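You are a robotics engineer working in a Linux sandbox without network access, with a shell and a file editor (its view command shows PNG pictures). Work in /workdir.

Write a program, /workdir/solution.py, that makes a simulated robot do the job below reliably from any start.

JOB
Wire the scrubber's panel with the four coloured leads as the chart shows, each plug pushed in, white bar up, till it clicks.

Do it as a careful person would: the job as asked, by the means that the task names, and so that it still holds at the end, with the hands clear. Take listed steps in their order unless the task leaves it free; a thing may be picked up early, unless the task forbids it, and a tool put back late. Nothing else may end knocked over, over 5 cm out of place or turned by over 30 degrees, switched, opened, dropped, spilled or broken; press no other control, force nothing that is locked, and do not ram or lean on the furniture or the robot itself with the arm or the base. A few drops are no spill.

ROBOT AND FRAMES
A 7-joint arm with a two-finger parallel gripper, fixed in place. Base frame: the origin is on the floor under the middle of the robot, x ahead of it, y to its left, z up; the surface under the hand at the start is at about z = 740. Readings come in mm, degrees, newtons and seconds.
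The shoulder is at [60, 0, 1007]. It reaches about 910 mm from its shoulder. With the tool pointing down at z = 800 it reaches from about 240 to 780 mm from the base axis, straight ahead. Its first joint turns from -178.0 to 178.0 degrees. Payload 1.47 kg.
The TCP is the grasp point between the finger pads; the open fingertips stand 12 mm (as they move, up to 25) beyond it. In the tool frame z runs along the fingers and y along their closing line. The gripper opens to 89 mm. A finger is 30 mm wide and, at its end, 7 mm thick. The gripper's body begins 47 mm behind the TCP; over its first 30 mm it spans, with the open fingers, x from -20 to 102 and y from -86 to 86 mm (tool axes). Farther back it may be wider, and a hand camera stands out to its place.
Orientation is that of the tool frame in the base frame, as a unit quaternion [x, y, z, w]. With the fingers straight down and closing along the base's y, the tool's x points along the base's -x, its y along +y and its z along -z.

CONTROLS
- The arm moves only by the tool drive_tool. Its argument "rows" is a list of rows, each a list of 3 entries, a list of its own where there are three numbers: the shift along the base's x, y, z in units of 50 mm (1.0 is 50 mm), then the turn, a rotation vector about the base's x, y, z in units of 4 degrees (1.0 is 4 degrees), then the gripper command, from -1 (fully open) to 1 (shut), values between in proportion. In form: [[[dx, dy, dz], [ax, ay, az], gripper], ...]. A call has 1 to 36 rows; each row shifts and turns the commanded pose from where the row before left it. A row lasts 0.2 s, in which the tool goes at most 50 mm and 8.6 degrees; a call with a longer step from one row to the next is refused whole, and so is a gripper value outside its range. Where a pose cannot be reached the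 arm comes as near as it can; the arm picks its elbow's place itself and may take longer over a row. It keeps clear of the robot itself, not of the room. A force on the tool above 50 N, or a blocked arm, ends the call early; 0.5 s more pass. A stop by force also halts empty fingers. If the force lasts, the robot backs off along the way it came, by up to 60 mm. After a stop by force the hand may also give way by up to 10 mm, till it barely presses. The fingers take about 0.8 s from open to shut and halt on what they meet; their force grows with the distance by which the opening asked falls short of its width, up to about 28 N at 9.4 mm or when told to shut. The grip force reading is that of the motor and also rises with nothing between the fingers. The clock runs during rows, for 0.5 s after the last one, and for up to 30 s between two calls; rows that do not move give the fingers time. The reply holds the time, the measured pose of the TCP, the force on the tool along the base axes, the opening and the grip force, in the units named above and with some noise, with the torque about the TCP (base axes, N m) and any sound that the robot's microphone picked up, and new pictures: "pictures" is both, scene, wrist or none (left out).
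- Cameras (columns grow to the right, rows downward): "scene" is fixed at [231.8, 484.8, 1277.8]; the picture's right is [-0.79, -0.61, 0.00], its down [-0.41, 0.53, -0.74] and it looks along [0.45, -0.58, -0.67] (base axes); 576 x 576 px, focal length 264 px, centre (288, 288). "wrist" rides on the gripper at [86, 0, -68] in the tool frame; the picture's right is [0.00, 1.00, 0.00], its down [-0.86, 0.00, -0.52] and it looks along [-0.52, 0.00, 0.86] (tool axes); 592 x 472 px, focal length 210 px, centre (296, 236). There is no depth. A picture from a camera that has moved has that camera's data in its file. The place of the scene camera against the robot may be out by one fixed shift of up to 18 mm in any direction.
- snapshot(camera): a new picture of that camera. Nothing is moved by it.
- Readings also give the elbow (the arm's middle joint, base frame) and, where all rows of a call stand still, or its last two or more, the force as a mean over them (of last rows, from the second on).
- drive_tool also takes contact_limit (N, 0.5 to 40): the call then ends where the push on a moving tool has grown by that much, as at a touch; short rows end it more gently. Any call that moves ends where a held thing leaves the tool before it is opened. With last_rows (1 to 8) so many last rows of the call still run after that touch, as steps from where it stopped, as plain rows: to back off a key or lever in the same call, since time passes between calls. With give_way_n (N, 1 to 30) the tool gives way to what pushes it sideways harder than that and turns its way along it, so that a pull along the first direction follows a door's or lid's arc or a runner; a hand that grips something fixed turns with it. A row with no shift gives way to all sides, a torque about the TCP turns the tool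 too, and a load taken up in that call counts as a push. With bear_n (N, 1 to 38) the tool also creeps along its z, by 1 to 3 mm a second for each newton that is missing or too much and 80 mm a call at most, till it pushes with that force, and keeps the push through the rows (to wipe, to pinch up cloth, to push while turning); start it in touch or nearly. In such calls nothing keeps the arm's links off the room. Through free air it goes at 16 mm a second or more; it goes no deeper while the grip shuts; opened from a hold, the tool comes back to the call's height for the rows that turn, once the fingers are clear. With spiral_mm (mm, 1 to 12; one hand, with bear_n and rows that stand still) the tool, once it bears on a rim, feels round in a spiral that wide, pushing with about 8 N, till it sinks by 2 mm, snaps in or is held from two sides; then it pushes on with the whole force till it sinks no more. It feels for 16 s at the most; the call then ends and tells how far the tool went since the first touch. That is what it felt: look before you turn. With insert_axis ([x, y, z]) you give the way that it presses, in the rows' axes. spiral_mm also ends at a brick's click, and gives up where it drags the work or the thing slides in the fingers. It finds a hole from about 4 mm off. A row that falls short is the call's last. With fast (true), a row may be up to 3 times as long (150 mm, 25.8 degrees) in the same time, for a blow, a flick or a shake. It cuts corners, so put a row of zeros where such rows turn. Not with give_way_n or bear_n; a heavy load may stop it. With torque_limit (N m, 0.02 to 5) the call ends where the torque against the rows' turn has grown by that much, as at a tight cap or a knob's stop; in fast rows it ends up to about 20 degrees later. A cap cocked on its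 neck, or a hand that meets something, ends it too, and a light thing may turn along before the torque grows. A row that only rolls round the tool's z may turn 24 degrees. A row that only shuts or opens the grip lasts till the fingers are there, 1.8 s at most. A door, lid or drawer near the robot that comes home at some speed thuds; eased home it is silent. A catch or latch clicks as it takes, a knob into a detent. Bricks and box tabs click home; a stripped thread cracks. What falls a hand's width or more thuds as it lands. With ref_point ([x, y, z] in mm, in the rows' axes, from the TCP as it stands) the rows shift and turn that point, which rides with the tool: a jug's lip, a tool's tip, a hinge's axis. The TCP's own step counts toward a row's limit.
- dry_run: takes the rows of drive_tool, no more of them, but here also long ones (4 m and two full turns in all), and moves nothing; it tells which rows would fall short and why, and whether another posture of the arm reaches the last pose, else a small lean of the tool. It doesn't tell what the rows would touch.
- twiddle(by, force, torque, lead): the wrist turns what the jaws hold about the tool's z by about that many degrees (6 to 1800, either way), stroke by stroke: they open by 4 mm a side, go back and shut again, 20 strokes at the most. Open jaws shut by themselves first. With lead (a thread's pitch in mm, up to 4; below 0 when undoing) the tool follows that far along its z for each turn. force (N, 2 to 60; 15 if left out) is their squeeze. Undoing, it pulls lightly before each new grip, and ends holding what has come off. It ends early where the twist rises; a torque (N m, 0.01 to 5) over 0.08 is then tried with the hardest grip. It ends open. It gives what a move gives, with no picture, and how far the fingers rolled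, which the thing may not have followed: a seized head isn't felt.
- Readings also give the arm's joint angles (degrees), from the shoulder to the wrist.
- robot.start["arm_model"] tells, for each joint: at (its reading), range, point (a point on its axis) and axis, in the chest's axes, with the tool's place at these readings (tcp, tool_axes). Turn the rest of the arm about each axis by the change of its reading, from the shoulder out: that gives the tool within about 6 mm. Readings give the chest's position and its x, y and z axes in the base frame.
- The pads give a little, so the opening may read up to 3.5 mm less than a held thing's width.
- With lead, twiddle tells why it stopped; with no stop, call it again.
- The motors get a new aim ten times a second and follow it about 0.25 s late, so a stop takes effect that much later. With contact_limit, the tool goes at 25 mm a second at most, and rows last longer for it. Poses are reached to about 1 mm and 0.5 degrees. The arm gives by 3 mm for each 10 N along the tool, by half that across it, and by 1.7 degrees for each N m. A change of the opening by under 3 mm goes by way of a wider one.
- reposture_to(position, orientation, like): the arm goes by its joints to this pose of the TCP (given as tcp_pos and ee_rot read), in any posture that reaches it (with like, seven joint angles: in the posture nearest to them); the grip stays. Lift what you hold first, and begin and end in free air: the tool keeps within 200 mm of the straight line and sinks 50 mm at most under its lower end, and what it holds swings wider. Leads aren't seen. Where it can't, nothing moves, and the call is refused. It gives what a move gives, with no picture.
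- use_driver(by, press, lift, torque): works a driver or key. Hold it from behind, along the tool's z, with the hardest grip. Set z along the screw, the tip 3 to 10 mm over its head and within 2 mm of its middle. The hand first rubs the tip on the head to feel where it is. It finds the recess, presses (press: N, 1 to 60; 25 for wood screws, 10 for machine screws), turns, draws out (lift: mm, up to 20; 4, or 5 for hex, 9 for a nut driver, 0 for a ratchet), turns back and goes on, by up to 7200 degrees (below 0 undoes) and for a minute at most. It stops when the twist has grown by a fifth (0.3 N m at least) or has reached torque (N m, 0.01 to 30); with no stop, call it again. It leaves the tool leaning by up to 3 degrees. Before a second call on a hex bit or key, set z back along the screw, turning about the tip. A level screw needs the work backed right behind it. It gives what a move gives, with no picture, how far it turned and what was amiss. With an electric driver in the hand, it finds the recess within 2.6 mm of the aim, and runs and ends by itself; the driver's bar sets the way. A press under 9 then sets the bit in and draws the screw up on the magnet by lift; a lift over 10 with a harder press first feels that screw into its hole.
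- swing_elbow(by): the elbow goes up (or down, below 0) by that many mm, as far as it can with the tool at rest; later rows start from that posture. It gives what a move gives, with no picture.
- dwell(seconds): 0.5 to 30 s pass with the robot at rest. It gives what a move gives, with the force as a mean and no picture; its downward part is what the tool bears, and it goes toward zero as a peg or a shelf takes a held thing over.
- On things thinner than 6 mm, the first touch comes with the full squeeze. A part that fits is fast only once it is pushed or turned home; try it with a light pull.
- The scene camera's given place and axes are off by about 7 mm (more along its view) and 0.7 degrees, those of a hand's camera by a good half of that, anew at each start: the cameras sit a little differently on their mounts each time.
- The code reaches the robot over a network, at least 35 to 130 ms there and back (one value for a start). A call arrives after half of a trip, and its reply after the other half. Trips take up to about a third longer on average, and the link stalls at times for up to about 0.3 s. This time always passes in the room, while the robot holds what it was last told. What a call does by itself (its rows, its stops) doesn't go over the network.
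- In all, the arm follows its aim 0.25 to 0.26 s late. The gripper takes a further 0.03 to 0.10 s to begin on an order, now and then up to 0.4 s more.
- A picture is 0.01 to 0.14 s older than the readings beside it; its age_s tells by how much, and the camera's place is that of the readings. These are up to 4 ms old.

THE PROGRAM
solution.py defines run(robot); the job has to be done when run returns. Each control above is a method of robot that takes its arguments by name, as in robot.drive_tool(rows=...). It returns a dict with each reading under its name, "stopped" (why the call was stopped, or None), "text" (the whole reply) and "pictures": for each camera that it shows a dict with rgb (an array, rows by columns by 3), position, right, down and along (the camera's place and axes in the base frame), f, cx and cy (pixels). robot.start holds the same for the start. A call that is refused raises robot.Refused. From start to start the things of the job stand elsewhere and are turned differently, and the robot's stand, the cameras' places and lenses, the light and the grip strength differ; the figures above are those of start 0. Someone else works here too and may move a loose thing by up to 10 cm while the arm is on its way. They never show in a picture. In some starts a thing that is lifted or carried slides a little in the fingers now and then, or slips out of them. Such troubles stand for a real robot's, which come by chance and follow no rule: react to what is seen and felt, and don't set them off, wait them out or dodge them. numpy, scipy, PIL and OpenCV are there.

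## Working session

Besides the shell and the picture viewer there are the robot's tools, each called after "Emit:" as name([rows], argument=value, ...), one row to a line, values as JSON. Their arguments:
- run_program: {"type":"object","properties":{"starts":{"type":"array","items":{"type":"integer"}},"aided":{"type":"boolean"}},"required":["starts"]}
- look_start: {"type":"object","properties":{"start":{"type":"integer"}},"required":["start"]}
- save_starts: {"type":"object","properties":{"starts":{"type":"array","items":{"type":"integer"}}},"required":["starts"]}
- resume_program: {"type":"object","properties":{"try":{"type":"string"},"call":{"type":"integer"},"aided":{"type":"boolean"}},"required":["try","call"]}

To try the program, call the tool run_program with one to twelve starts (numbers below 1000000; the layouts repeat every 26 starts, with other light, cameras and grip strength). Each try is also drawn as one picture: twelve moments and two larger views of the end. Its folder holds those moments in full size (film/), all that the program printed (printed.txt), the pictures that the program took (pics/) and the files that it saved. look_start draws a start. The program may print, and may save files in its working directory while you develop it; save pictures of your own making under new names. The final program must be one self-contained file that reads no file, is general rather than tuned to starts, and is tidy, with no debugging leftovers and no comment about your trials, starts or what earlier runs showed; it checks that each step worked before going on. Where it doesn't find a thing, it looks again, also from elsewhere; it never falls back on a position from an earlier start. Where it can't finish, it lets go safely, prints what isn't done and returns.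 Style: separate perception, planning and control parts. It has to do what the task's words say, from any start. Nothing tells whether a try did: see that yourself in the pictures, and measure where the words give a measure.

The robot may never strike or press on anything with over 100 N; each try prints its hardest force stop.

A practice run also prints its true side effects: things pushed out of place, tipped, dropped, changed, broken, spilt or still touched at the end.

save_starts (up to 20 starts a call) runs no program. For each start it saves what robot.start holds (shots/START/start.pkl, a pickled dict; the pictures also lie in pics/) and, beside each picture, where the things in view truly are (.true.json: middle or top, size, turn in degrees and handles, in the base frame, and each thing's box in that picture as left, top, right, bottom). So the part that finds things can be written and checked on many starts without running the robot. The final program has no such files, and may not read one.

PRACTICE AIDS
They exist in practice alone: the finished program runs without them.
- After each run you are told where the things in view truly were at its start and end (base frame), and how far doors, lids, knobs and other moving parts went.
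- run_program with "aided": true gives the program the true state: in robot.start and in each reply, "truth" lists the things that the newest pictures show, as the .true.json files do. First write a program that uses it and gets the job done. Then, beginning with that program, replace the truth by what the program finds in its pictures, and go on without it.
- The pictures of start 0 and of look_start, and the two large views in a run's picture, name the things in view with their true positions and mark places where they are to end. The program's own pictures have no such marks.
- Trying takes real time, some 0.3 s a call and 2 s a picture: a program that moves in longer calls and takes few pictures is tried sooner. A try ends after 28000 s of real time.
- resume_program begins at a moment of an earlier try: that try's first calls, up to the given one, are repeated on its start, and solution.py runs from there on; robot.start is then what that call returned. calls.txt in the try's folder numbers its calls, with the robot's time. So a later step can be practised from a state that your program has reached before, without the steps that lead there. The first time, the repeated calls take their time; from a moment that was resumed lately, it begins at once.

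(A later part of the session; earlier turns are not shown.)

```bash
cd /workdir && cat src/c_plugs.py
```

```text
# ---- Plugs ---------------------------------------------------------------------------

def plug_parts():
    """The convex parts of a plug, each as its corner points."""
    back, front, wide, high, bevel = PLUG_BACK, PLUG_FRONT, PLUG_HALF_WIDTH, PLUG_HALF_HEIGHT, 1.2
    full = [(back, front), (-wide, wide), (-high, high)]
    inset = [(low + bevel, top - bevel) for low, top in full]
    body = [corners(*(full[k] if k == axis else inset[k] for k in range(3))) for axis in range(3)]

    def rings(*sections):
        angles = np.arange(8) * np.pi / 4
        return np.array([(x, r * np.cos(a), r * np.sin(a)) for x, r in sections for a in angles])

    parts = {
        "body": np.concatenate(body),
        "nose": corners((front, PLUG_TIP), (-8.4, 8.4), (-5.4, 5.4)),
        "rib": corners((front, PLUG_TIP), (-2.5, 2.5), (5.0, 7.8)),
        "bar": corners((0.5, front), (-2.5, 2.5), (high + 0.2,)),
        "boot": rings((back, 4.8), (PLUG_TAIL, 3.4)),
        "cable": rings((PLUG_TAIL, 2.3), (PLUG_TAIL - 10, 2.3)),
    }
    for axis, side in itertools.product(range(3), (0, 1)):
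        parts[axis, side] = corners(*((full[k][side],) if k == axis else full[k] for k in range(3)))
    return parts


PLUG_PARTS = plug_parts()


class Patch:
    """The piece of a picture around one plug, to be compared with drawings of a plug."""

    # What the layers of a drawing are expected to hold of the lead's colour and of grey:
    # background, the body's three faces in sight, bar, black parts, cable.
    EXPECTED = np.array([[0, 0.85], [0.8, 0], [0.8, 0], [0.8, 0], [0, 1.3], [0, 0.3], [0.85, 0]])
    FIRMNESS = np.array([0.3, 0.02, 0.02, 0.02, 0.2, 1.0, 0.05])

    def __init__(self, view, colour, middle, on_table=True, in_hand=False):
        """Only on the table is the background plain; elsewhere little but the colour counts."""
        self.view, self.weights = view, np.array([1.0, 0.6 if on_table else 0.05])
        radius = 36.0 if on_table else 30.0
        ball = middle + radius * corners(*[(-0.62, 0.62)] * 3)
        outline = view.project(np.concatenate([ball, middle + radius * np.r_[np.eye(3), -np.eye(3)]]))
        inside = np.zeros(view.grey.shape, np.uint8)
        cv2.fillConvexPoly(inside, cv2.convexHull(np.clip(outline, -999, 1999).astype(np.int32)), 1)
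        stride = max(1, int(np.sqrt(inside.sum() / 1500)))
        foreign = sum(mask for name, mask in view.leads.items() if name != colour).astype(np.uint8)
        usable = (inside > 0) & (cv2.dilate(foreign, np.ones((5, 5), np.uint8)) == 0)
        rows, columns = np.nonzero((usable if in_hand else usable & view.free)[::stride, ::stride])
        self.pixels = np.stack([columns, rows], axis=1) * float(stride)
        smooth = cv2.GaussianBlur(view.tint, (0, 0), 0.5 * stride)[::stride, ::stride]
        basis = np.stack([COLOURS[colour], np.ones(3)])
        self.content = smooth[rows, columns] @ np.linalg.pinv(basis)
        self.blur = 0.55 * np.hypot(0.8, 0.5 * stride)
        self.area = max(len(rows), 1)
        self.firmness = self.FIRMNESS * self.area * (0.04 if on_table else 0.002)

    def _cover(self, outline):
        hull = cv2.convexHull(outline.astype(np.float32))[:, 0].astype(float)
        if len(hull) < 3:
            return np.zeros(len(self.pixels))
        normal = (np.roll(hull, -1, axis=0) - hull)[:, ::-1] * [1, -1]
        normal /= np.linalg.norm(normal, axis=1, keepdims=True)
        outside = (normal @ self.pixels.T - (hull * normal).sum(axis=1)[:, None]).max(axis=0)
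        return 0.5 - 0.5 * np.tanh(outside / (2 * self.blur))

    def draw(self, plug):
        """How much of each pixel each layer covers, with the plug at this pose."""
        camera = inverse(plug) @ self.view.camera
        eye = camera[:3, 3]

        def cover(part):
            return self._cover(self.view.project(PLUG_PARTS[part], camera))

        layers = np.zeros((len(self.EXPECTED), len(self.pixels)))
        layers[0] = 1

        def paint(layer, share):
            layers[:] *= 1 - share
            layers[layer] += share

        def paint_end(front):
            if front:
                paint(5, np.maximum(cover("nose"), cover("rib")))
            else:
                paint(6, cover("cable"))
                paint(5, cover("boot"))

        in_front = {True: eye[0] > PLUG_FRONT, False: eye[0] < PLUG_BACK}
        for front in (True, False):
            if not in_front[front]:
                paint_end(front)
        shown = [in_front[True] or in_front[False], abs(eye[1]) > PLUG_HALF_WIDTH,
                 abs(eye[2]) > PLUG_HALF_HEIGHT]
        faces = np.array([(cover((axis, int(eye[axis] > 0))) + 1e-4) * shown[axis] for axis in range(3)])
        body = cover("body")
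        layers *= 1 - body
        layers[1:4] += body * faces / (faces.sum(axis=0) + 1e-9)
        if eye[2] > PLUG_HALF_HEIGHT:
            paint(4, cover("bar"))
        for front in (True, False):
            if in_front[front]:
                paint_end(front)
        return layers

    def misfit(self, plug):
        """The difference between the picture and the best shading of a plug at this pose."""
        layers = self.draw(plug)
        system = layers @ layers.T + np.diag(self.firmness)
        change = np.linalg.solve(system, layers @ (self.content - layers.T @ self.EXPECTED))
        errors = np.concatenate([layers.T @ (self.EXPECTED + change) - self.content,
                                 np.sqrt(self.firmness)[:, None] * change]) * self.weights
        return (errors / np.sqrt(1 + np.abs(errors) / 0.3)).ravel()

    def blank_cost(self):
        """What is left unexplained if there is no plug at all."""
        errors = (self.content - [0, np.median(self.content[:, 1])]) * self.weights
        return (errors ** 2 / (1 + np.abs(errors) / 0.3)).sum()


def refine_plug(patches, start, freedom, rounds=8):
    """Adjusts a plug's pose to the patches. Returns the pose and what is left unexplained.

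    freedom tells how far each of the six ways to move (in the plug's frame) may plausibly go.
    """
    free = np.flatnonzero(freedom)
    stiffness = 0.35 / np.asarray(freedom, float)[free]
    probe = np.array([0.2, 0.2, 0.2, 0.8, 0.8, 0.8])[free]

    def place(x):
        step = np.zeros(6)
        step[free] = x
        return start @ nudge(step)

    def misfit(x):
        return np.concatenate([patch.misfit(place(x)) for patch in patches] + [stiffness * x])

    x = np.zeros(len(free))
    errors = misfit(x)
    for _ in range(rounds):
        slopes = np.stack([(misfit(x + step) - errors) / step.sum() for step in np.diag(probe)], axis=1)
        step = -np.linalg.lstsq(slopes, errors, rcond=None)[0]
        trials = [(x + gain * step, misfit(x + gain * step)) for gain in (1.0, 2.0)]
        better = min(trials, key=lambda trial: trial[1] @ trial[1])
        if better[1] @ better[1] > 0.9995 * (errors @ errors):
            break
        x, errors = better
    return place(x), float(errors @ errors)


@dataclass
class Plug:
    colour: str
    pose: np.ndarray
    match: float        # the share of the picture's contrast there that a plug explains

    @property
    def place(self):
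        return self.pose[:3, 3]

    @property
    def roll(self):
        return np.degrees(np.arctan2(self.pose[2, 1], self.pose[2, 2]))

    @property
    def pitch(self):
        return np.degrees(np.arcsin(self.pose[2, 0]))

    @property
    def upright(self):
        return abs(self.roll) < 35 and abs(self.pitch) < 20


def patches_of(views, colour, middle, on_table=True):
    """The patches of those views that show this spot, the best first."""
    near = middle + corners((-14, 14), (-14, 14), (0,))
    views = [view for view in views if view.sees(view.project(near)[None]).all()]
    views.sort(key=lambda view: np.linalg.norm(view.camera[:3, 3] - middle))
    patches = [Patch(view, colour, middle, on_table) for view in views[:3]]
    return [patch for patch in patches if patch.area > 100]


def measure_plug(views, colour, middle, known):
    """Fits a plug, lying any way up, to what the views show around this spot.

    A plug that the last look showed there is tried first, as it may not have moved.
    """
    patches = patches_of(views, colour, middle)
    if not patches:
        return None
    loose = [15, 15, 15, 40, 40, 40] if len(patches) > 1 else [15, 15, 1, 5, 5, 40]
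    blank = sum(patch.blank_cost() for patch in patches)
    for plug in known:
        if plug.colour == colour and plug.upright and np.linalg.norm(plug.place - middle) < 12:
            again, cost = refine_plug(patches, plug.pose, loose)
            if 1 - cost / blank > max(0.8, plug.match - 0.04) and np.allclose(again[:3, :3], plug.pose[:3, :3], atol=0.1):
                return Plug(colour, again, 1 - cost / blank)
    guesses = []
    for roll in (0, 90, -90, 180):
        height = PLUG_HALF_WIDTH if abs(roll) == 90 else PLUG_HALF_HEIGHT
        poses = [pose([*middle[:2], max(height, middle[2])], yaw, 0, roll) for yaw in range(0, 360, 20)]
        start = min(poses, key=lambda guess: (patches[0].misfit(guess) ** 2).sum())
        guesses += [start] if roll else [start, start @ pose(yaw=180)]
    rough = [refine_plug(patches[:2], guess, loose, rounds=3) for guess in guesses]
    rough.sort(key=lambda fit: fit[1])
    close = [fit[0] for fit in rough[:3] if fit[1] < 1.3 * rough[0][1]]
    best, cost = min((refine_plug(patches, guess, loose) for guess in close), key=lambda fit: fit[1])
    return Plug(colour, best, 1 - cost / blank)


def coloured_spots(views, colour, seated):
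    """Places on the table where this colour is as thick as a plug, the plainest first."""
    grid = plane_grid(HeightMap.XS, HeightMap.YS, PLUG_HALF_HEIGHT)
    disc = cv2.getStructuringElement(cv2.MORPH_ELLIPSE, (11, 11)).astype(np.float32)
    total, weight = np.zeros(grid.shape[:2]), np.zeros(grid.shape[:2])
    for view in views:
        free = view.free.astype(np.uint8)
        for socket in seated:
            outline = view.project(transform(socket_pose(socket), 1.25 * PLUG_PARTS["body"]))
            cv2.fillConvexPoly(free, cv2.convexHull(np.clip(outline, -999, 1999).astype(np.int32)), 0)
        pixels = view.project(grid)
        nearness = (200 / np.linalg.norm(grid - view.camera[:3, 3], axis=2)) ** 6
        nearness *= cv2.filter2D(view.read(free, pixels), -1, disc / disc.sum()) > 0.7
        ink = view.read(view.leads[colour] & (free > 0), pixels)
        total += nearness * cv2.filter2D(ink, -1, disc / disc.sum())
        weight += nearness
    thickness = cv2.GaussianBlur(total / (weight + 1e-4), (0, 0), 2.0) * HeightMap.open_table()
    spots = []
    while thickness.max() > 0.36 and len(spots) < 5:
        row, column = np.unravel_index(thickness.argmax(), thickness.shape)
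        spots.append(grid[row, column])
        cv2.circle(thickness, (int(column), int(row)), 10, 0, -1)
    return spots


def find_plugs(views, colour, count, seated, known=()):
    """Up to count loose plugs of this colour."""
    found = []
    for spot in coloured_spots(views, colour, seated):
        plug = measure_plug(views, colour, spot, known)
        if plug and plug.match > 0.5 and all(np.linalg.norm(plug.place - other.place) > 15 for other in found):
            found.append(plug)
        if sum(other.match > 0.7 for other in found) >= count:
            break
    return sorted(found, key=lambda plug: -plug.match)[:count]


def find_seated(views, wiring):
    """For each socket that is well in sight: the plug of its colour that sticks in it, or None."""
    found = {}
    for socket, colour in enumerate(wiring):
        home = socket_pose(socket)
        near = [view for view in views if distance(view.camera, home) < 330]
        patches = patches_of(near, colour, home[:3, 3] - [4, 0, 0], on_table=False)[:2]
        if not patches:
            continue
        found[socket] = None
        if (patches[0].content[:, 0] > 0.25).mean() > 0.05:
            fits = [refine_plug(patches, shifted(home, [x, 0, 0]), [10, 0.5, 0.2, 0, 2, 0]) for x in (0, -8)]
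            fit, cost = min(fits, key=lambda fit: fit[1])
            plug = Plug(colour, fit, 1 - cost / sum(patch.blank_cost() for patch in patches))
            offset = plug.place - home[:3, 3]
            log("      socket", socket, offset.round(1), round(plug.pitch, 1), "match", round(plug.match, 2), len(patches))
            if plug.match > 0.6 and -13 < offset[0] < 4 and np.abs(offset[1:]).max() < 4:
                found[socket] = plug
    return found


def measure_held(view, colour, hand, expected):
    """The pose, in the hand's frame, of the plug between the fingers; None if there is none.

    One picture tells the plug's bearing well, but its distance and pitch only roughly (in the
    fingers' shade it looks a little small). So these two stay as expected unless clearly changed.
    """
    patch = Patch(view, colour, transform(hand, expected[:3, 3]), on_table=False, in_hand=True)
    if (patch.content[:, 0] > 0.25).mean() < 0.04:
        return None
    starts = [hand @ expected @ pose([x, 0, z]) for x, z in ((0, 0), (4, 3), (-4, -4))]
    fits = [refine_plug([patch], start, [15, 1, 15, 0, 40, 0]) for start in starts]
    seen = inverse(hand) @ min(fits, key=lambda fit: fit[1])[0]
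    eye = transform(inverse(hand), view.camera[:3, 3])
    sight = 0.972 * (seen[:3, 3] - eye)
    farther = 1 - (expected[:3, 3] - eye) @ sight / (sight @ sight)
    turn = np.degrees(Rotation.from_matrix(seen[:3, :3] @ expected[:3, :3].T).magnitude())
    log("   in hand: off", (seen[:3, 3] - expected[:3, 3]).round(1), "farther", round(farther * np.linalg.norm(sight), 1), "pitch", round(Plug("", seen, 0).pitch - Plug("", expected, 0).pitch, 1))
    held = (seen if turn > 6 else expected).copy()
    held[:3, 3] = eye + sight * (1 if abs(farther) > 0.022 else 1 - farther)
    return held


# ---- What lies on the table ----------------------------------------------------------

class HeightMap:
    """Heights above the table around the panel's front, in cells of 2 mm."""

    XS, YS = np.arange(-460.0, 200, 2), np.arange(-720.0, 720, 2)

    def __init__(self, heights=None):
        self.heights = np.zeros((len(self.XS), len(self.YS)), np.float32) if heights is None else heights

    @classmethod
    def open_table(cls):
        """Marks the cells before and beside the panel."""
        return cls.XS[:, None] < np.where(np.abs(cls.YS) < 345, 10, 110)

    def cells(self, points):
        return (np.asarray(points)[..., :2] - [self.XS[0], self.YS[0]]) / 2

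    def at(self, points):
        cells = np.round(self.cells(points)).astype(int)
        return self.heights[np.clip(cells[..., 0], 0, len(self.XS) - 1),
                            np.clip(cells[..., 1], 0, len(self.YS) - 1)]

    def outline(self, points):
        mask = np.zeros(self.heights.shape, np.uint8)
        hull = cv2.convexHull(np.round(self.cells(points)[:, ::-1] * 16).astype(np.int32))
        return cv2.fillConvexPoly(mask, hull, 1, shift=4) > 0

    def add(self, points):
        """Adds a convex solid, given by its corners, with all that is under it."""
        inside = self.outline(points)
        self.heights[inside] = np.maximum(self.heights[inside], points[:, 2].max())


def colour_codes(view):
    """For each pixel: 0 if the hand hides it, 1 if it shows no lead, else 2 + the lead's index."""
    codes = view.free.astype(np.uint8)
    for grow in (3, 1):
        for index, mask in enumerate(view.leads.values()):
            codes[(cv2.dilate(mask.astype(np.uint8), np.ones((grow, grow), np.uint8)) > 0) & view.free] = 2 + index
    return codes


def map_leads(views):
    """Where each lead lies and how high: a place is taken where all views agree on its colour."""
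    levels = np.arange(-9.0, 58, 3)
    xs = HeightMap.XS[HeightMap.XS < 110]
    votes = np.zeros((1 + len(COLOURS), len(levels), len(xs), len(HeightMap.YS)), np.uint8)
    for view in views:
        codes = colour_codes(view)
        near = np.flatnonzero(np.abs(HeightMap.YS - view.camera[1, 3]) < 1.3 * view.camera[2, 3])
        for index, level in enumerate(levels):
            pixels = np.clip(view.project(plane_grid(xs, HeightMap.YS[near], level)), -9, 9999)
            seen = cv2.remap(codes, pixels.astype(np.float32), None, cv2.INTER_NEAREST)
            for code, count in enumerate(votes[:, index], start=1):
                count[:, near[0]:near[-1] + 1] += seen == code
    possible = (votes[0] == 0) & HeightMap.open_table()[:len(xs)]
    maps = {}
    for name, count in zip(COLOURS, votes[1:]):
        taken = possible & (count > 1)
        pieces, _ = ndimage.label(taken, np.ones((3, 3, 3)))
        for label, box in enumerate(ndimage.find_objects(pieces), start=1):
            afloat = levels[box[0].start] > 6
            if afloat and max(side.stop - side.start for side in box[1:]) < 12:
                taken[box] &= pieces[box] != label
        middle = np.tensordot(levels.astype(np.float32), taken, 1) / np.maximum(taken.sum(axis=0), 1)
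        glimpsed = (possible & (count == 1))[np.searchsorted(levels, 3)]
        maps[name] = HeightMap()
        maps[name].heights[:len(xs)] = np.where(taken.any(axis=0) & (middle > -4), np.maximum(middle + 2, 4), 4 * glimpsed)
    return maps


def trace_cable(lead, plug, length=140.0, step=6.0):
    """Poses along the cable from this plug's tail on, each with its x axis toward the plug."""
    support = HeightMap(cv2.GaussianBlur((lead.heights > 0).astype(np.float32), (0, 0), 1.2))
    point, yaw = transform(plug.pose, [PLUG_TAIL, 0, 0]), heading(plug.pose)
    turns = np.arange(-30.0, 31, 5)
    course, unseen = [], []
    while len(course) * step < length and len(unseen) < 4:
        scores = sum(support.at(point - ahead * step * direction(yaw + turns)) for ahead in (1, 1.5, 2)) / 3
        yaw += turns[(scores - 0.003 * np.abs(turns)).argmax()]
        point = point - step * direction(yaw)
        unseen.append(pose([*point[:2], max(lead.at(point), 4) - 2], yaw))
        if support.at(point) > 0.3:
            course, unseen = course + unseen, []
    return course
```

```bash
cd /workdir && cat src/d_planning.py
```

```text
# ======================================================================================
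# Planning
# ======================================================================================

CARRY_Z = 70.0          # a carried plug passes over those that are already in
SAFE_Z = 150.0          # at this height the hand passes over the whole panel
LEAD_SPAN = 340.0       # how far apart a lead's plugs may be without a pull on its cable
DETOUR = 10.0           # the cost of handling a plug once more before it can be put in


class Reach:
    """What the arm can reach.

    The last joint's stop lies just where the camera faces the robot, so the wrist is always
    wound to one side (+1 or -1) of it, and gets only a little past the stop by swinging the elbow.
    """

    UPPER_ARM, FOREARM, FOREARM_KINK, WRIST_OFFSET, WRIST_TO_TCP = 297.7, 351.2, 12.75, 76.0, 247.0

    def __init__(self, panel, side):
        self.panel, self.side = panel, side
        self.shoulder = transform(inverse(panel), SHOULDER)

    def slack(self, hand, side):
        """Positive if the arm reaches this pose with room to spare; in about degrees."""
        turns = -side * np.radians(np.arange(8.0, 150, 6))
        outward = np.outer(np.cos(turns), hand[:3, 0]) + np.outer(np.sin(turns), hand[:3, 1])
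        arm = hand[:3, 3] + self.WRIST_TO_TCP * hand[:3, 2] - self.WRIST_OFFSET * outward - self.shoulder
        length = np.linalg.norm(arm, axis=1)
        cosine = (self.FOREARM ** 2 + length ** 2 - self.UPPER_ARM ** 2) / (2 * self.FOREARM * length)
        swing = np.degrees(np.arccos(np.clip(cosine, -1, 1))) + self.FOREARM_KINK
        across = (np.cross(outward, hand[:3, 2]) * arm).sum(axis=1)
        needed = np.abs(np.degrees(np.arctan2(across, (outward * arm).sum(axis=1))))
        return np.minimum.reduce([0.82 * swing - needed, (638 - length) / 2, (length - 200) / 2]).max()

    def choose_side(self, hands):
        """The side that serves all these poses best, and its cost (infinite if neither does)."""
        costs = {}
        for side in (self.side, -self.side):
            slack = min(self.slack(hand, side) for hand in hands)
            costs[side] = np.inf if slack <= 0 else 0.4 * max(0, 6 - slack) + 0.5 * (side != self.side)
        side = min(costs, key=costs.get)
        return side, costs[side]

    def bearing(self, place):
        """The direction from the shoulder to this place."""
        offset = place - self.shoulder
        return np.degrees(np.arctan2(offset[1], offset[0]))

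    def viewpoint(self, camera, yaw, pitch):
        """A pose of the hand that brings the camera as nearly as can be to this place and turn."""
        bearing = self.bearing(camera)
        toward = np.sign(wrap(bearing + 30 * self.side - yaw))
        changes = itertools.product(range(0, 121, 6), range(0, 31, 6), range(-80, 241, 40))
        for turn, lean, nearer in sorted(changes, key=lambda c: c[0] + 2 * c[1] + abs(c[2])):
            hand = pose(camera - nearer * direction(bearing), yaw + toward * turn, pitch + lean) @ pose([86, 0, -68])
            if self.slack(hand, self.side) > 3:
                return hand
        return None


# ---- What is in the way --------------------------------------------------------------

@functools.lru_cache(maxsize=None)
def hand_underside(gap):
    """Points all over the undersides of the hand's parts, and points between the fingertips."""
    body = [((-22, 22), (-gap / 2 - 54, gap / 2 + 54), (42,)), ((-104, -20), (-28, 28), (46,)),
            ((-60, 60), (-60, 60), (85,)), ((-100, 100), (-100, 100), (190,))]
    points = []
    for (x0, x1), (y0, y1), (z, *_) in finger_boxes(gap) + body:
        step = 2.5 if z < -10 else 6.0 if z < 50 else 20.0
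        xs, ys = (np.linspace(a, b, int((b - a) / step) + 2) for a, b in ((x0, x1), (y0, y1)))
        points.append(plane_grid(xs, ys, z).reshape(-1, 3))
    between = plane_grid(np.linspace(-15, 15, 13), np.linspace(-gap / 2, gap / 2, 13), -FINGER_LENGTH)
    return np.concatenate(points), between.reshape(-1, 3)


def plug_outline(plug, margin=0.0):
    """Corner points around a plug, from its tip to its tail."""
    wide, high = PLUG_HALF_WIDTH + margin, PLUG_HALF_HEIGHT
    return transform(plug, np.concatenate([
        corners((PLUG_BACK - margin, PLUG_TIP + margin), (-wide, wide), (-high, high)),
        corners((PLUG_TAIL - margin,), (-3 - margin, 3 + margin), (0,))]))


@functools.lru_cache(maxsize=None)
def panel_heights():
    panel = HeightMap()
    panel.add(corners((1, 200), (-344, 344), (7,)))
    panel.add(corners((LABEL_X - 3, 200), (-333, 333), (92,)))
    panel.add(corners((48, 200), (-333, 333), (140,)))
    panel.add(corners((170, 200), (-720, 720), (400,)))
    for y in SOCKET_Y:
        panel.add(corners((-1, LABEL_X), (y - 17, y + 17), (SOCKET_Z + 15,)))
    return panel.heights


@dataclass
class Table:
    """All that one look along the panel has shown."""
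    leads: dict         # colour: HeightMap
    loose: list         # plugs on the table
    seated: dict        # socket: the plug in it


class Surroundings:
    """What is in the hand's way when it handles one plug: solid things, and cables that give."""

    def __init__(self, table, plug):
        self.plug = plug
        self.solid = HeightMap(panel_heights().copy())
        for other in table.loose + list(table.seated.values()):
            if other is not plug:
                self.solid.add(plug_outline(other.pose, 0.5))
        self.own_cable = trace_cable(table.leads[plug.colour], plug)
        own = table.leads[plug.colour].heights.copy()
        own[self.solid.outline(plug_outline(plug.pose, 6))] = 0
        for piece in [plug.pose @ pose([PLUG_TAIL - 6, 0, 0])] + self.own_cable:
            own[self.solid.outline(transform(piece, corners((-7, 7), (-7, 7), (0,))))] = 0
        others = [lead.heights for colour, lead in table.leads.items() if colour != plug.colour]
        self.cables = HeightMap(np.maximum.reduce(others + [own]))

    def collides(self, hand, gap):
        """Whether the hand meets something solid at this pose or on its way straight down to it."""
        points = transform(hand, hand_underside(gap)[0])
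        return bool((self.solid.at(points) > points[:, 2]).any())

    def snag(self, hand, gap):
        """The cost of the cables that the hand would press down or catch between its fingers."""
        if self.collides(hand, gap):
            return np.inf
        pressed, caught = (np.maximum(self.cables.at(points) - points[:, 2] - 1, 0)
                           for points in (transform(hand, part) for part in hand_underside(gap)))
        return 0.3 * (np.minimum(pressed / 4, 1) + pressed / 20).sum() + 0.9 * np.minimum(caught / 4, 1).sum()

    def cover(self):
        """The cost of the cables that would be lifted with the plug."""
        top = plane_grid(np.arange(PLUG_BACK, PLUG_TIP, 2.5), np.arange(-7.5, 8, 2.5), 0).reshape(-1, 3)
        over = self.cables.at(transform(self.plug.pose, top)) > self.plug.place[2] + 7
        return 1.2 * over.sum()

    def clutter(self, spot):
        """The cost of having a plug lie at this pose."""
        points = transform(spot, plane_grid(np.arange(-30.0, 31, 4), np.arange(-28.0, 29, 4), 0).reshape(-1, 3))
        return 0.3 * (self.solid.at(points) > 0).sum() + 0.012 * self.cables.at(points).sum()


# ---- Grasps --------------------------------------------------------------------------

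@dataclass
class Grasp:
    plug: Plug
    hand: np.ndarray
    gap: float          # the opening with which the fingers come down
    cost: float
    part: str           # what the fingers close on: "body", "boot" or "cable"
    proper: bool = False    # whether the plug can be pushed home with this grasp

    @property
    def held(self):
        """The plug's pose in the hand once the fingers have squared its body."""
        held = inverse(self.hand) @ self.plug.pose
        forward = held[:3, 0] * [1, 0, 1] / np.hypot(held[0, 0], held[2, 0])
        side = np.abs(held[1, 1:3]).argmax()
        across = np.array([0.0, np.sign(held[1, 1 + side]), 0.0])
        axes = [across, np.cross(forward, across)] if side == 0 else [np.cross(across, forward), across]
        held[:3, :3], held[1, 3] = np.stack([forward] + axes, axis=1), 0
        return held

    @property
    def thickness(self):
        """The least and the most that the fingers' opening may read once they are shut."""
        if self.part != "body":
            return 0.5, 11.0
        return (20.0, 24.0) if abs(self.held[1, 1]) > 0.5 else (14.0, 18.0)


def hand_astride(place, yaw, gap, front, tip_height, lean=0.0, roll=0.0):
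    """The hand astride a line through this place: its fingers reach front past it, down to tip_height."""
    hand = pose(yaw=yaw, roll=roll) @ pose(pitch=lean)
    wide = gap / 2 + FINGER_THICKNESS
    tips = transform(hand, corners((-FINGER_HALF_WIDTH, FINGER_HALF_WIDTH), (-wide, wide), (-FINGER_LENGTH,)))
    ahead, across = direction(yaw), hand[:3, 1]
    wanted = [place @ ahead + front - (tips @ ahead).max(), place @ across, tip_height - tips[:, 2].min()]
    return shifted(hand, np.linalg.solve([ahead, across, [0, 0, 1]], wanted))


def body_grasps(around, rolls=(0,)):
    """The ways to take a plug by its body that hit nothing solid, the best first."""
    plug = around.plug
    on_side = 45 < abs(plug.roll) < 135
    floor = max(0.0, plug.place[2] - (PLUG_HALF_WIDTH if on_side else PLUG_HALF_HEIGHT) - 1)
    rooms = ((14, 0), (9, 1), (5, 4))
    fronts = ((9.5, 0), (5, 1.5), (0, 4), (-6, 8), (18, 3), (28, 8))
    postures = ((0, 0), (0, 8), (0, 14), (0, 20), (180, 0))
    found = []
    for (room, room_cost), (front, front_cost), (back, lean), roll, tip in itertools.product(
            rooms, fronts, postures, rolls, (1.5, 6.0)):
        if (lean > 10 or roll) and (tip > 2 or front < 5):
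            continue
        gap = (16.0 if on_side else 22.0) + room
        hand = hand_astride(plug.place, heading(plug.pose) + back, gap, front, floor + tip, lean, roll)
        cost = room_cost + front_cost + 0.4 * (tip - 1.5) + 0.1 * lean + 0.3 * abs(roll) + around.snag(hand, gap)
        found.append(Grasp(plug, hand, gap, cost, "body", plug.upright and not back and 0 <= front < 10))
    return sorted((grasp for grasp in found if grasp.cost < np.inf), key=lambda grasp: grasp.cost)


def cable_grasps(around):
    """The ways to take a plug's cable that hit nothing solid, the best first."""
    found = []
    for index, piece in list(enumerate(around.own_cable))[2::2]:
        for gap, back, roll in itertools.product((22.0, 14.0), (0, 180), (0, -10, 10)):
            tip = max(0.3, piece[2, 3] - 8)
            hand = hand_astride(piece[:3, 3], heading(piece) + back, gap, FINGER_HALF_WIDTH, tip, 0, roll)
            cost = 2 + 0.25 * index + 0.3 * (22 - gap) + 0.5 * abs(roll) + 2 * bool(back) + around.snag(hand, gap)
            found.append(Grasp(around.plug, hand, gap, cost, "cable"))
    return sorted((grasp for grasp in found if grasp.cost < np.inf), key=lambda grasp: grasp.cost)


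# ---- Steps ---------------------------------------------------------------------------

@dataclass
class Errand:
    """A loose plug, the socket that it is meant for, and the pose of its lead's other plug."""
    plug: Plug
    socket: int
    partner: np.ndarray


@dataclass
class Step:
    """Take hold and follow a path; then push the plug into a socket, or just let go."""
    kind: str
    grasp: Grasp
    path: list
    side: int
    cost: float
    socket: int = None


def cheapest(steps):
    return min((step for step in steps if step and step.cost < np.inf), key=lambda step: step.cost, default=None)


def carrying_path(start, goal):
    """Poses for a plug: up, along the panel at a distance from it, and down to the goal."""
    lifted, over = (shifted(end, [0, 0, CARRY_Z - end[2, 3]]) for end in (start, goal))
    return [lifted] + [shifted(end, [min(0, -60 - end[0, 3]), 0, 0]) for end in (lifted, over)] + [over, goal]


def before_socket(socket):
    return shifted(socket_pose(socket), [-21, 0, 0.6])


class Planner:
    """Chooses the next step from what lies on the table."""

    def __init__(self, reach, table, wiring, failures):
        """failures holds the hand's poses of the grasps that have not worked out."""
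        self.reach, self.table, self.wiring, self.failures = reach, table, wiring, failures

    def step(self, kind, grasp, path, cost, socket=None, further=()):
        """Makes a step, and adds the costs of its grasp and of reaching it all."""
        side, strain = self.reach.choose_side([grasp.hand, shifted(grasp.hand, [0, 0, 70]), *path[-2:], *further])
        alike = sum(np.abs(failed - grasp.hand)[:3].dot([30, 30, 30, 1]).max() < 4 for failed in self.failures)
        return Step(kind, grasp, path, side, cost + grasp.cost + strain + 4 * alike, socket)

    def insertion(self, grasps, socket):
        """The best of these grasps with which the arm also reaches the socket."""
        best = None
        for grasp in grasps:
            if grasp.proper and (best is None or grasp.cost < best.cost):
                to_hand = inverse(grasp.held)
                path = [plug @ to_hand for plug in carrying_path(grasp.plug.pose, before_socket(socket))]
                deepest = shifted(socket_pose(socket), [5, 0, 0]) @ to_hand
                best = cheapest([best, self.step("insert", grasp, path, 0, socket, [deepest])])
        return best

    def pressing(self, socket):
        """Taking a plug that sticks in its socket, in order to push it home."""
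        grasps = body_grasps(Surroundings(self.table, self.table.seated[socket]))
        return cheapest(self.step("press", grasp, [], 0, socket, [shifted(grasp.hand, [15, 0, 0])])
                        for grasp in grasps if grasp.proper and grasp.gap < 34)

    def prospect(self, errand, around, spot):
        """The cost of having the plug lie at this pose, from where it has to be put in later."""
        plug = Plug(errand.plug.colour, spot, 1.0)
        grasps = [Grasp(plug, hand_astride(plug.place, heading(spot), 36, 9.5, 1.5, lean), 36, 0.1 * lean, "body", True)
                  for lean in (0, 14, 20)]
        onward = self.insertion(grasps, errand.socket)
        far = distance(spot, socket_pose(errand.socket))
        taut = max(0, distance(spot, errand.partner) - LEAD_SPAN)
        return around.clutter(spot) + (onward.cost if onward else DETOUR) + 0.01 * far + 0.1 * taut

    def laying(self, errand, around, grasps):
        """Carrying the plug to a free place."""
        plug = errand.plug
        spots = [pose([x, SOCKET_Y[errand.socket] + y, PLUG_HALF_HEIGHT], yaw) for x, y, yaw in
                 itertools.product(range(-220, -69, 30), range(-150, 151, 30), range(-45, 46, 15))]
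        side_of_partner = np.sign(plug.place[1] - errand.partner[1, 3])
        spots = [spot for spot in spots if (spot[1, 3] - errand.partner[1, 3]) * side_of_partner > 50]
        spots.sort(key=lambda spot: around.clutter(spot) + 0.01 * distance(spot, plug.pose) + 0.02 * abs(heading(spot)))
        spots = sorted(((self.prospect(errand, around, spot), spot) for spot in spots[:80]), key=lambda s: s[0])
        best = None
        for grasp in grasps:
            if best and grasp.cost + spots[0][0] >= best.cost:
                break
            if self.reach.choose_side([grasp.hand])[1] < np.inf:
                to_hand = inverse(grasp.held)
                for cost, spot in spots[:30]:
                    path = [place @ to_hand for place in carrying_path(plug.pose, shifted(spot, [0, 0, 1.5]))]
                    best = cheapest([best, self.step("lay", grasp, path, cost)])
        return best

    def dragging(self, errand, around, grasps):
        """Drawing the plug backward over the table, by its body or its cable, from under other things."""
        plug = errand.plug
        grasps = [grasp for grasp in grasps if self.reach.choose_side([grasp.hand])[1] < np.inf]
        steps = []
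        for grasp in sorted(grasps, key=lambda grasp: grasp.cost)[:6]:
            trail = [plug.pose] + (around.own_cable if grasp.part == "cable" else [])
            trail = trail[:1 + np.argmin([distance(piece, shifted(grasp.hand, [0, 0, -25])) for piece in trail])]
            raised = shifted(grasp.hand, [0, 0, 5])
            for turn, length in itertools.product(range(-60, 61, 30), (45, 75, 105)):
                way = pose(trail[-1][:3, 3], heading(trail[-1]) + turn)
                onward = trail[1:] + [way @ pose([-back, 0, 0]) for back in range(6, length + 1, 6)]
                spot = next((piece for piece in onward if distance(piece, plug.pose) >= length), onward[-1]).copy()
                spot[2, 3] = PLUG_HALF_HEIGHT
                sweep = [shifted(raised, -back * way[:3, 0]) for back in range(15, length + 1, 15)]
                cost = 0.15 * sum(around.snag(hand, 22.0 if grasp.part == "body" else 5.0) for hand in sweep)
                cost += self.prospect(errand, around, spot) + 0.02 * abs(turn) + 0.01 * length
                steps.append(self.step("drag", grasp, [raised, sweep[-1], shifted(sweep[-1], [0, 0, -4])], cost))
        return cheapest(steps)

    def rolling(self, around):
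        """Rolling a plug that does not lie bar up over to its next face, by its boot."""
        plug, steps = around.plug, []
        axis = pose(plug.place, heading(plug.pose))
        for sense, back, start in itertools.product((1, -1), (0, 180), (18, 8)):
            to_go = (sense * plug.roll) % 360
            if to_go > 215:
                continue
            front = 2 * FINGER_HALF_WIDTH - PLUG_BACK + 1.5 if back else PLUG_BACK - 1.5
            hand = hand_astride(plug.place, heading(axis) + back, 16.0, front, max(0.5, plug.place[2] - 11), 0,
                                sense * start * (-1 if back else 1))
            path = [shifted(axis, [0, 0, max(0, 15 - plug.place[2])]) @ pose(roll=-sense * turn) @ inverse(axis) @ hand
                    for turn in np.linspace(0, start + 50, 4)]
            cost = 0.3 * (18 - start) + 0.02 * to_go + 0.3 * around.snag(path[-1], 8.0)
            steps.append(self.step("roll", Grasp(plug, hand, 16.0, around.snag(hand, 16.0), "boot"), path, cost))
        return cheapest(steps)

    def remedy(self, errand, around, grasps):
        """A step that makes it easier to put this plug in."""
        steps = [self.dragging(errand, around, grasps + cable_grasps(around))]
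        if errand.plug.upright:
            steps.append(self.laying(errand, around, grasps))
            penalties = [2.0, around.cover()]
        else:
            steps.append(self.rolling(around))
            penalties = [DETOUR, around.cover()]
        for step, penalty in zip(steps, penalties):
            if step:
                step.cost += penalty
        return cheapest(steps)

    def errands(self):
        """Gives each loose plug its socket, left to left, so that no lead gets a loop."""
        errands = []
        for colour in COLOURS:
            sockets = [socket for socket, wanted in enumerate(self.wiring) if wanted == colour]
            empty = [socket for socket in sockets if socket not in self.table.seated]
            loose = sorted((plug for plug in self.table.loose if plug.colour == colour), key=lambda plug: -plug.place[1])
            if len(loose) == len(empty) == 2:
                errands += [Errand(loose[0], empty[0], loose[1].pose), Errand(loose[1], empty[1], loose[0].pose)]
            elif loose and empty:
                socket = min(empty, key=lambda socket: abs(SOCKET_Y[socket] - loose[0].place[1]))
                errands.append(Errand(loose[0], socket, socket_pose(sum(sockets) - socket)))
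        return errands

    def next_step(self):
        """The most promising step for the loose plugs, or None."""
        errands = self.errands()
        options, best = [], None
        for errand, regret in zip(errands, regrets(errands)):
            around = Surroundings(self.table, errand.plug)
            grasps = body_grasps(around)
            step = self.insertion(grasps, errand.socket)
            if step is None:
                grasps = body_grasps(around, rolls=(0, -8, 8, -15, 15))
                step = self.insertion(grasps, errand.socket)
            log("      option", errand.plug.colour, errand.socket, "regret %.1f cover %.1f" % (regret, around.cover()), step and round(float(step.cost), 1))
            if step:
                step.cost += regret + around.cover()
            options.append((regret, errand, around, grasps))
            best = cheapest([best, step])
        for regret, errand, around, grasps in sorted(options, key=lambda option: option[0]):
            if best is None or best.cost > DETOUR + regret + 3:
                step = self.remedy(errand, around, grasps)
                log("      remedy", errand.plug.colour, errand.socket, step and (step.kind, step.grasp.part, round(float(step.cost), 1)))
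                if step:
                    step.cost = DETOUR + regret + 0.6 * step.cost
                best = cheapest([best, step])
        return best


# ---- The order of the plugs ----------------------------------------------------------

def cable_course(one, other):
    """Points of a curve along which a cable will roughly lie, with its plugs at these poses."""
    t = np.linspace(0, 1, 40)[:, None]
    for bulge in range(300, 0, -15):
        a, b, c, d = (transform(plug, [PLUG_TAIL - back, 0, 0])[:2]
                      for plug, back in ((one, 0), (one, bulge), (other, bulge), (other, 0)))
        points = (1 - t) ** 3 * a + 3 * (1 - t) ** 2 * t * b + 3 * (1 - t) * t ** 2 * c + t ** 3 * d
        if np.linalg.norm(np.diff(points, axis=0), axis=1).sum() < CABLE_LENGTH - 10:
            break
    return points


def regrets(errands):
    """For each errand: how much more trouble is to be expected in all if it is done first.

    Trouble comes where a plug is carried past its partner (a loop), where it drags its partner
    along, and where a cable comes to lie across a plug that has yet to be taken.
    """
    everything = frozenset(range(len(errands)))
    leads = {frozenset(i for i in everything if errands[i].plug.colour == colour) for colour in COLOURS}

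    @functools.lru_cache(maxsize=None)
    def covering(moved):
        first, *second = (errands[i] for i in moved)
        course = cable_course(socket_pose(first.socket), socket_pose(second[0].socket) if second else first.partner)
        gaps = [np.linalg.norm(course - errand.plug.place[:2], axis=1).min() for errand in errands]
        return DETOUR * np.exp(-(np.array(gaps) / 30) ** 2)

    def trouble(index, done):
        errand, cost = errands[index], 0.0
        for lead in leads:
            if lead & done and index not in lead:
                cost += covering(lead & done)[index]
            elif index in lead and len(lead - done) == 2:
                start, goal = (y - errand.partner[1, 3] for y in (errand.plug.place[1], SOCKET_Y[errand.socket]))
                cost += 3 * DETOUR * np.clip((20 - goal * np.sign(start)) / 50, 0, 1)
                cost += 0.03 * max(0, distance(socket_pose(errand.socket), errand.partner) - LEAD_SPAN)
        return cost

    @functools.lru_cache(maxsize=None)
    def still_to_come(done):
        return min((trouble(i, done) + still_to_come(done | {i}) for i in everything - done), default=0.0)

    nothing = frozenset()
    return [trouble(i, nothing) + still_to_come(frozenset([i])) - still_to_come(nothing) for i in range(len(errands))]
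```

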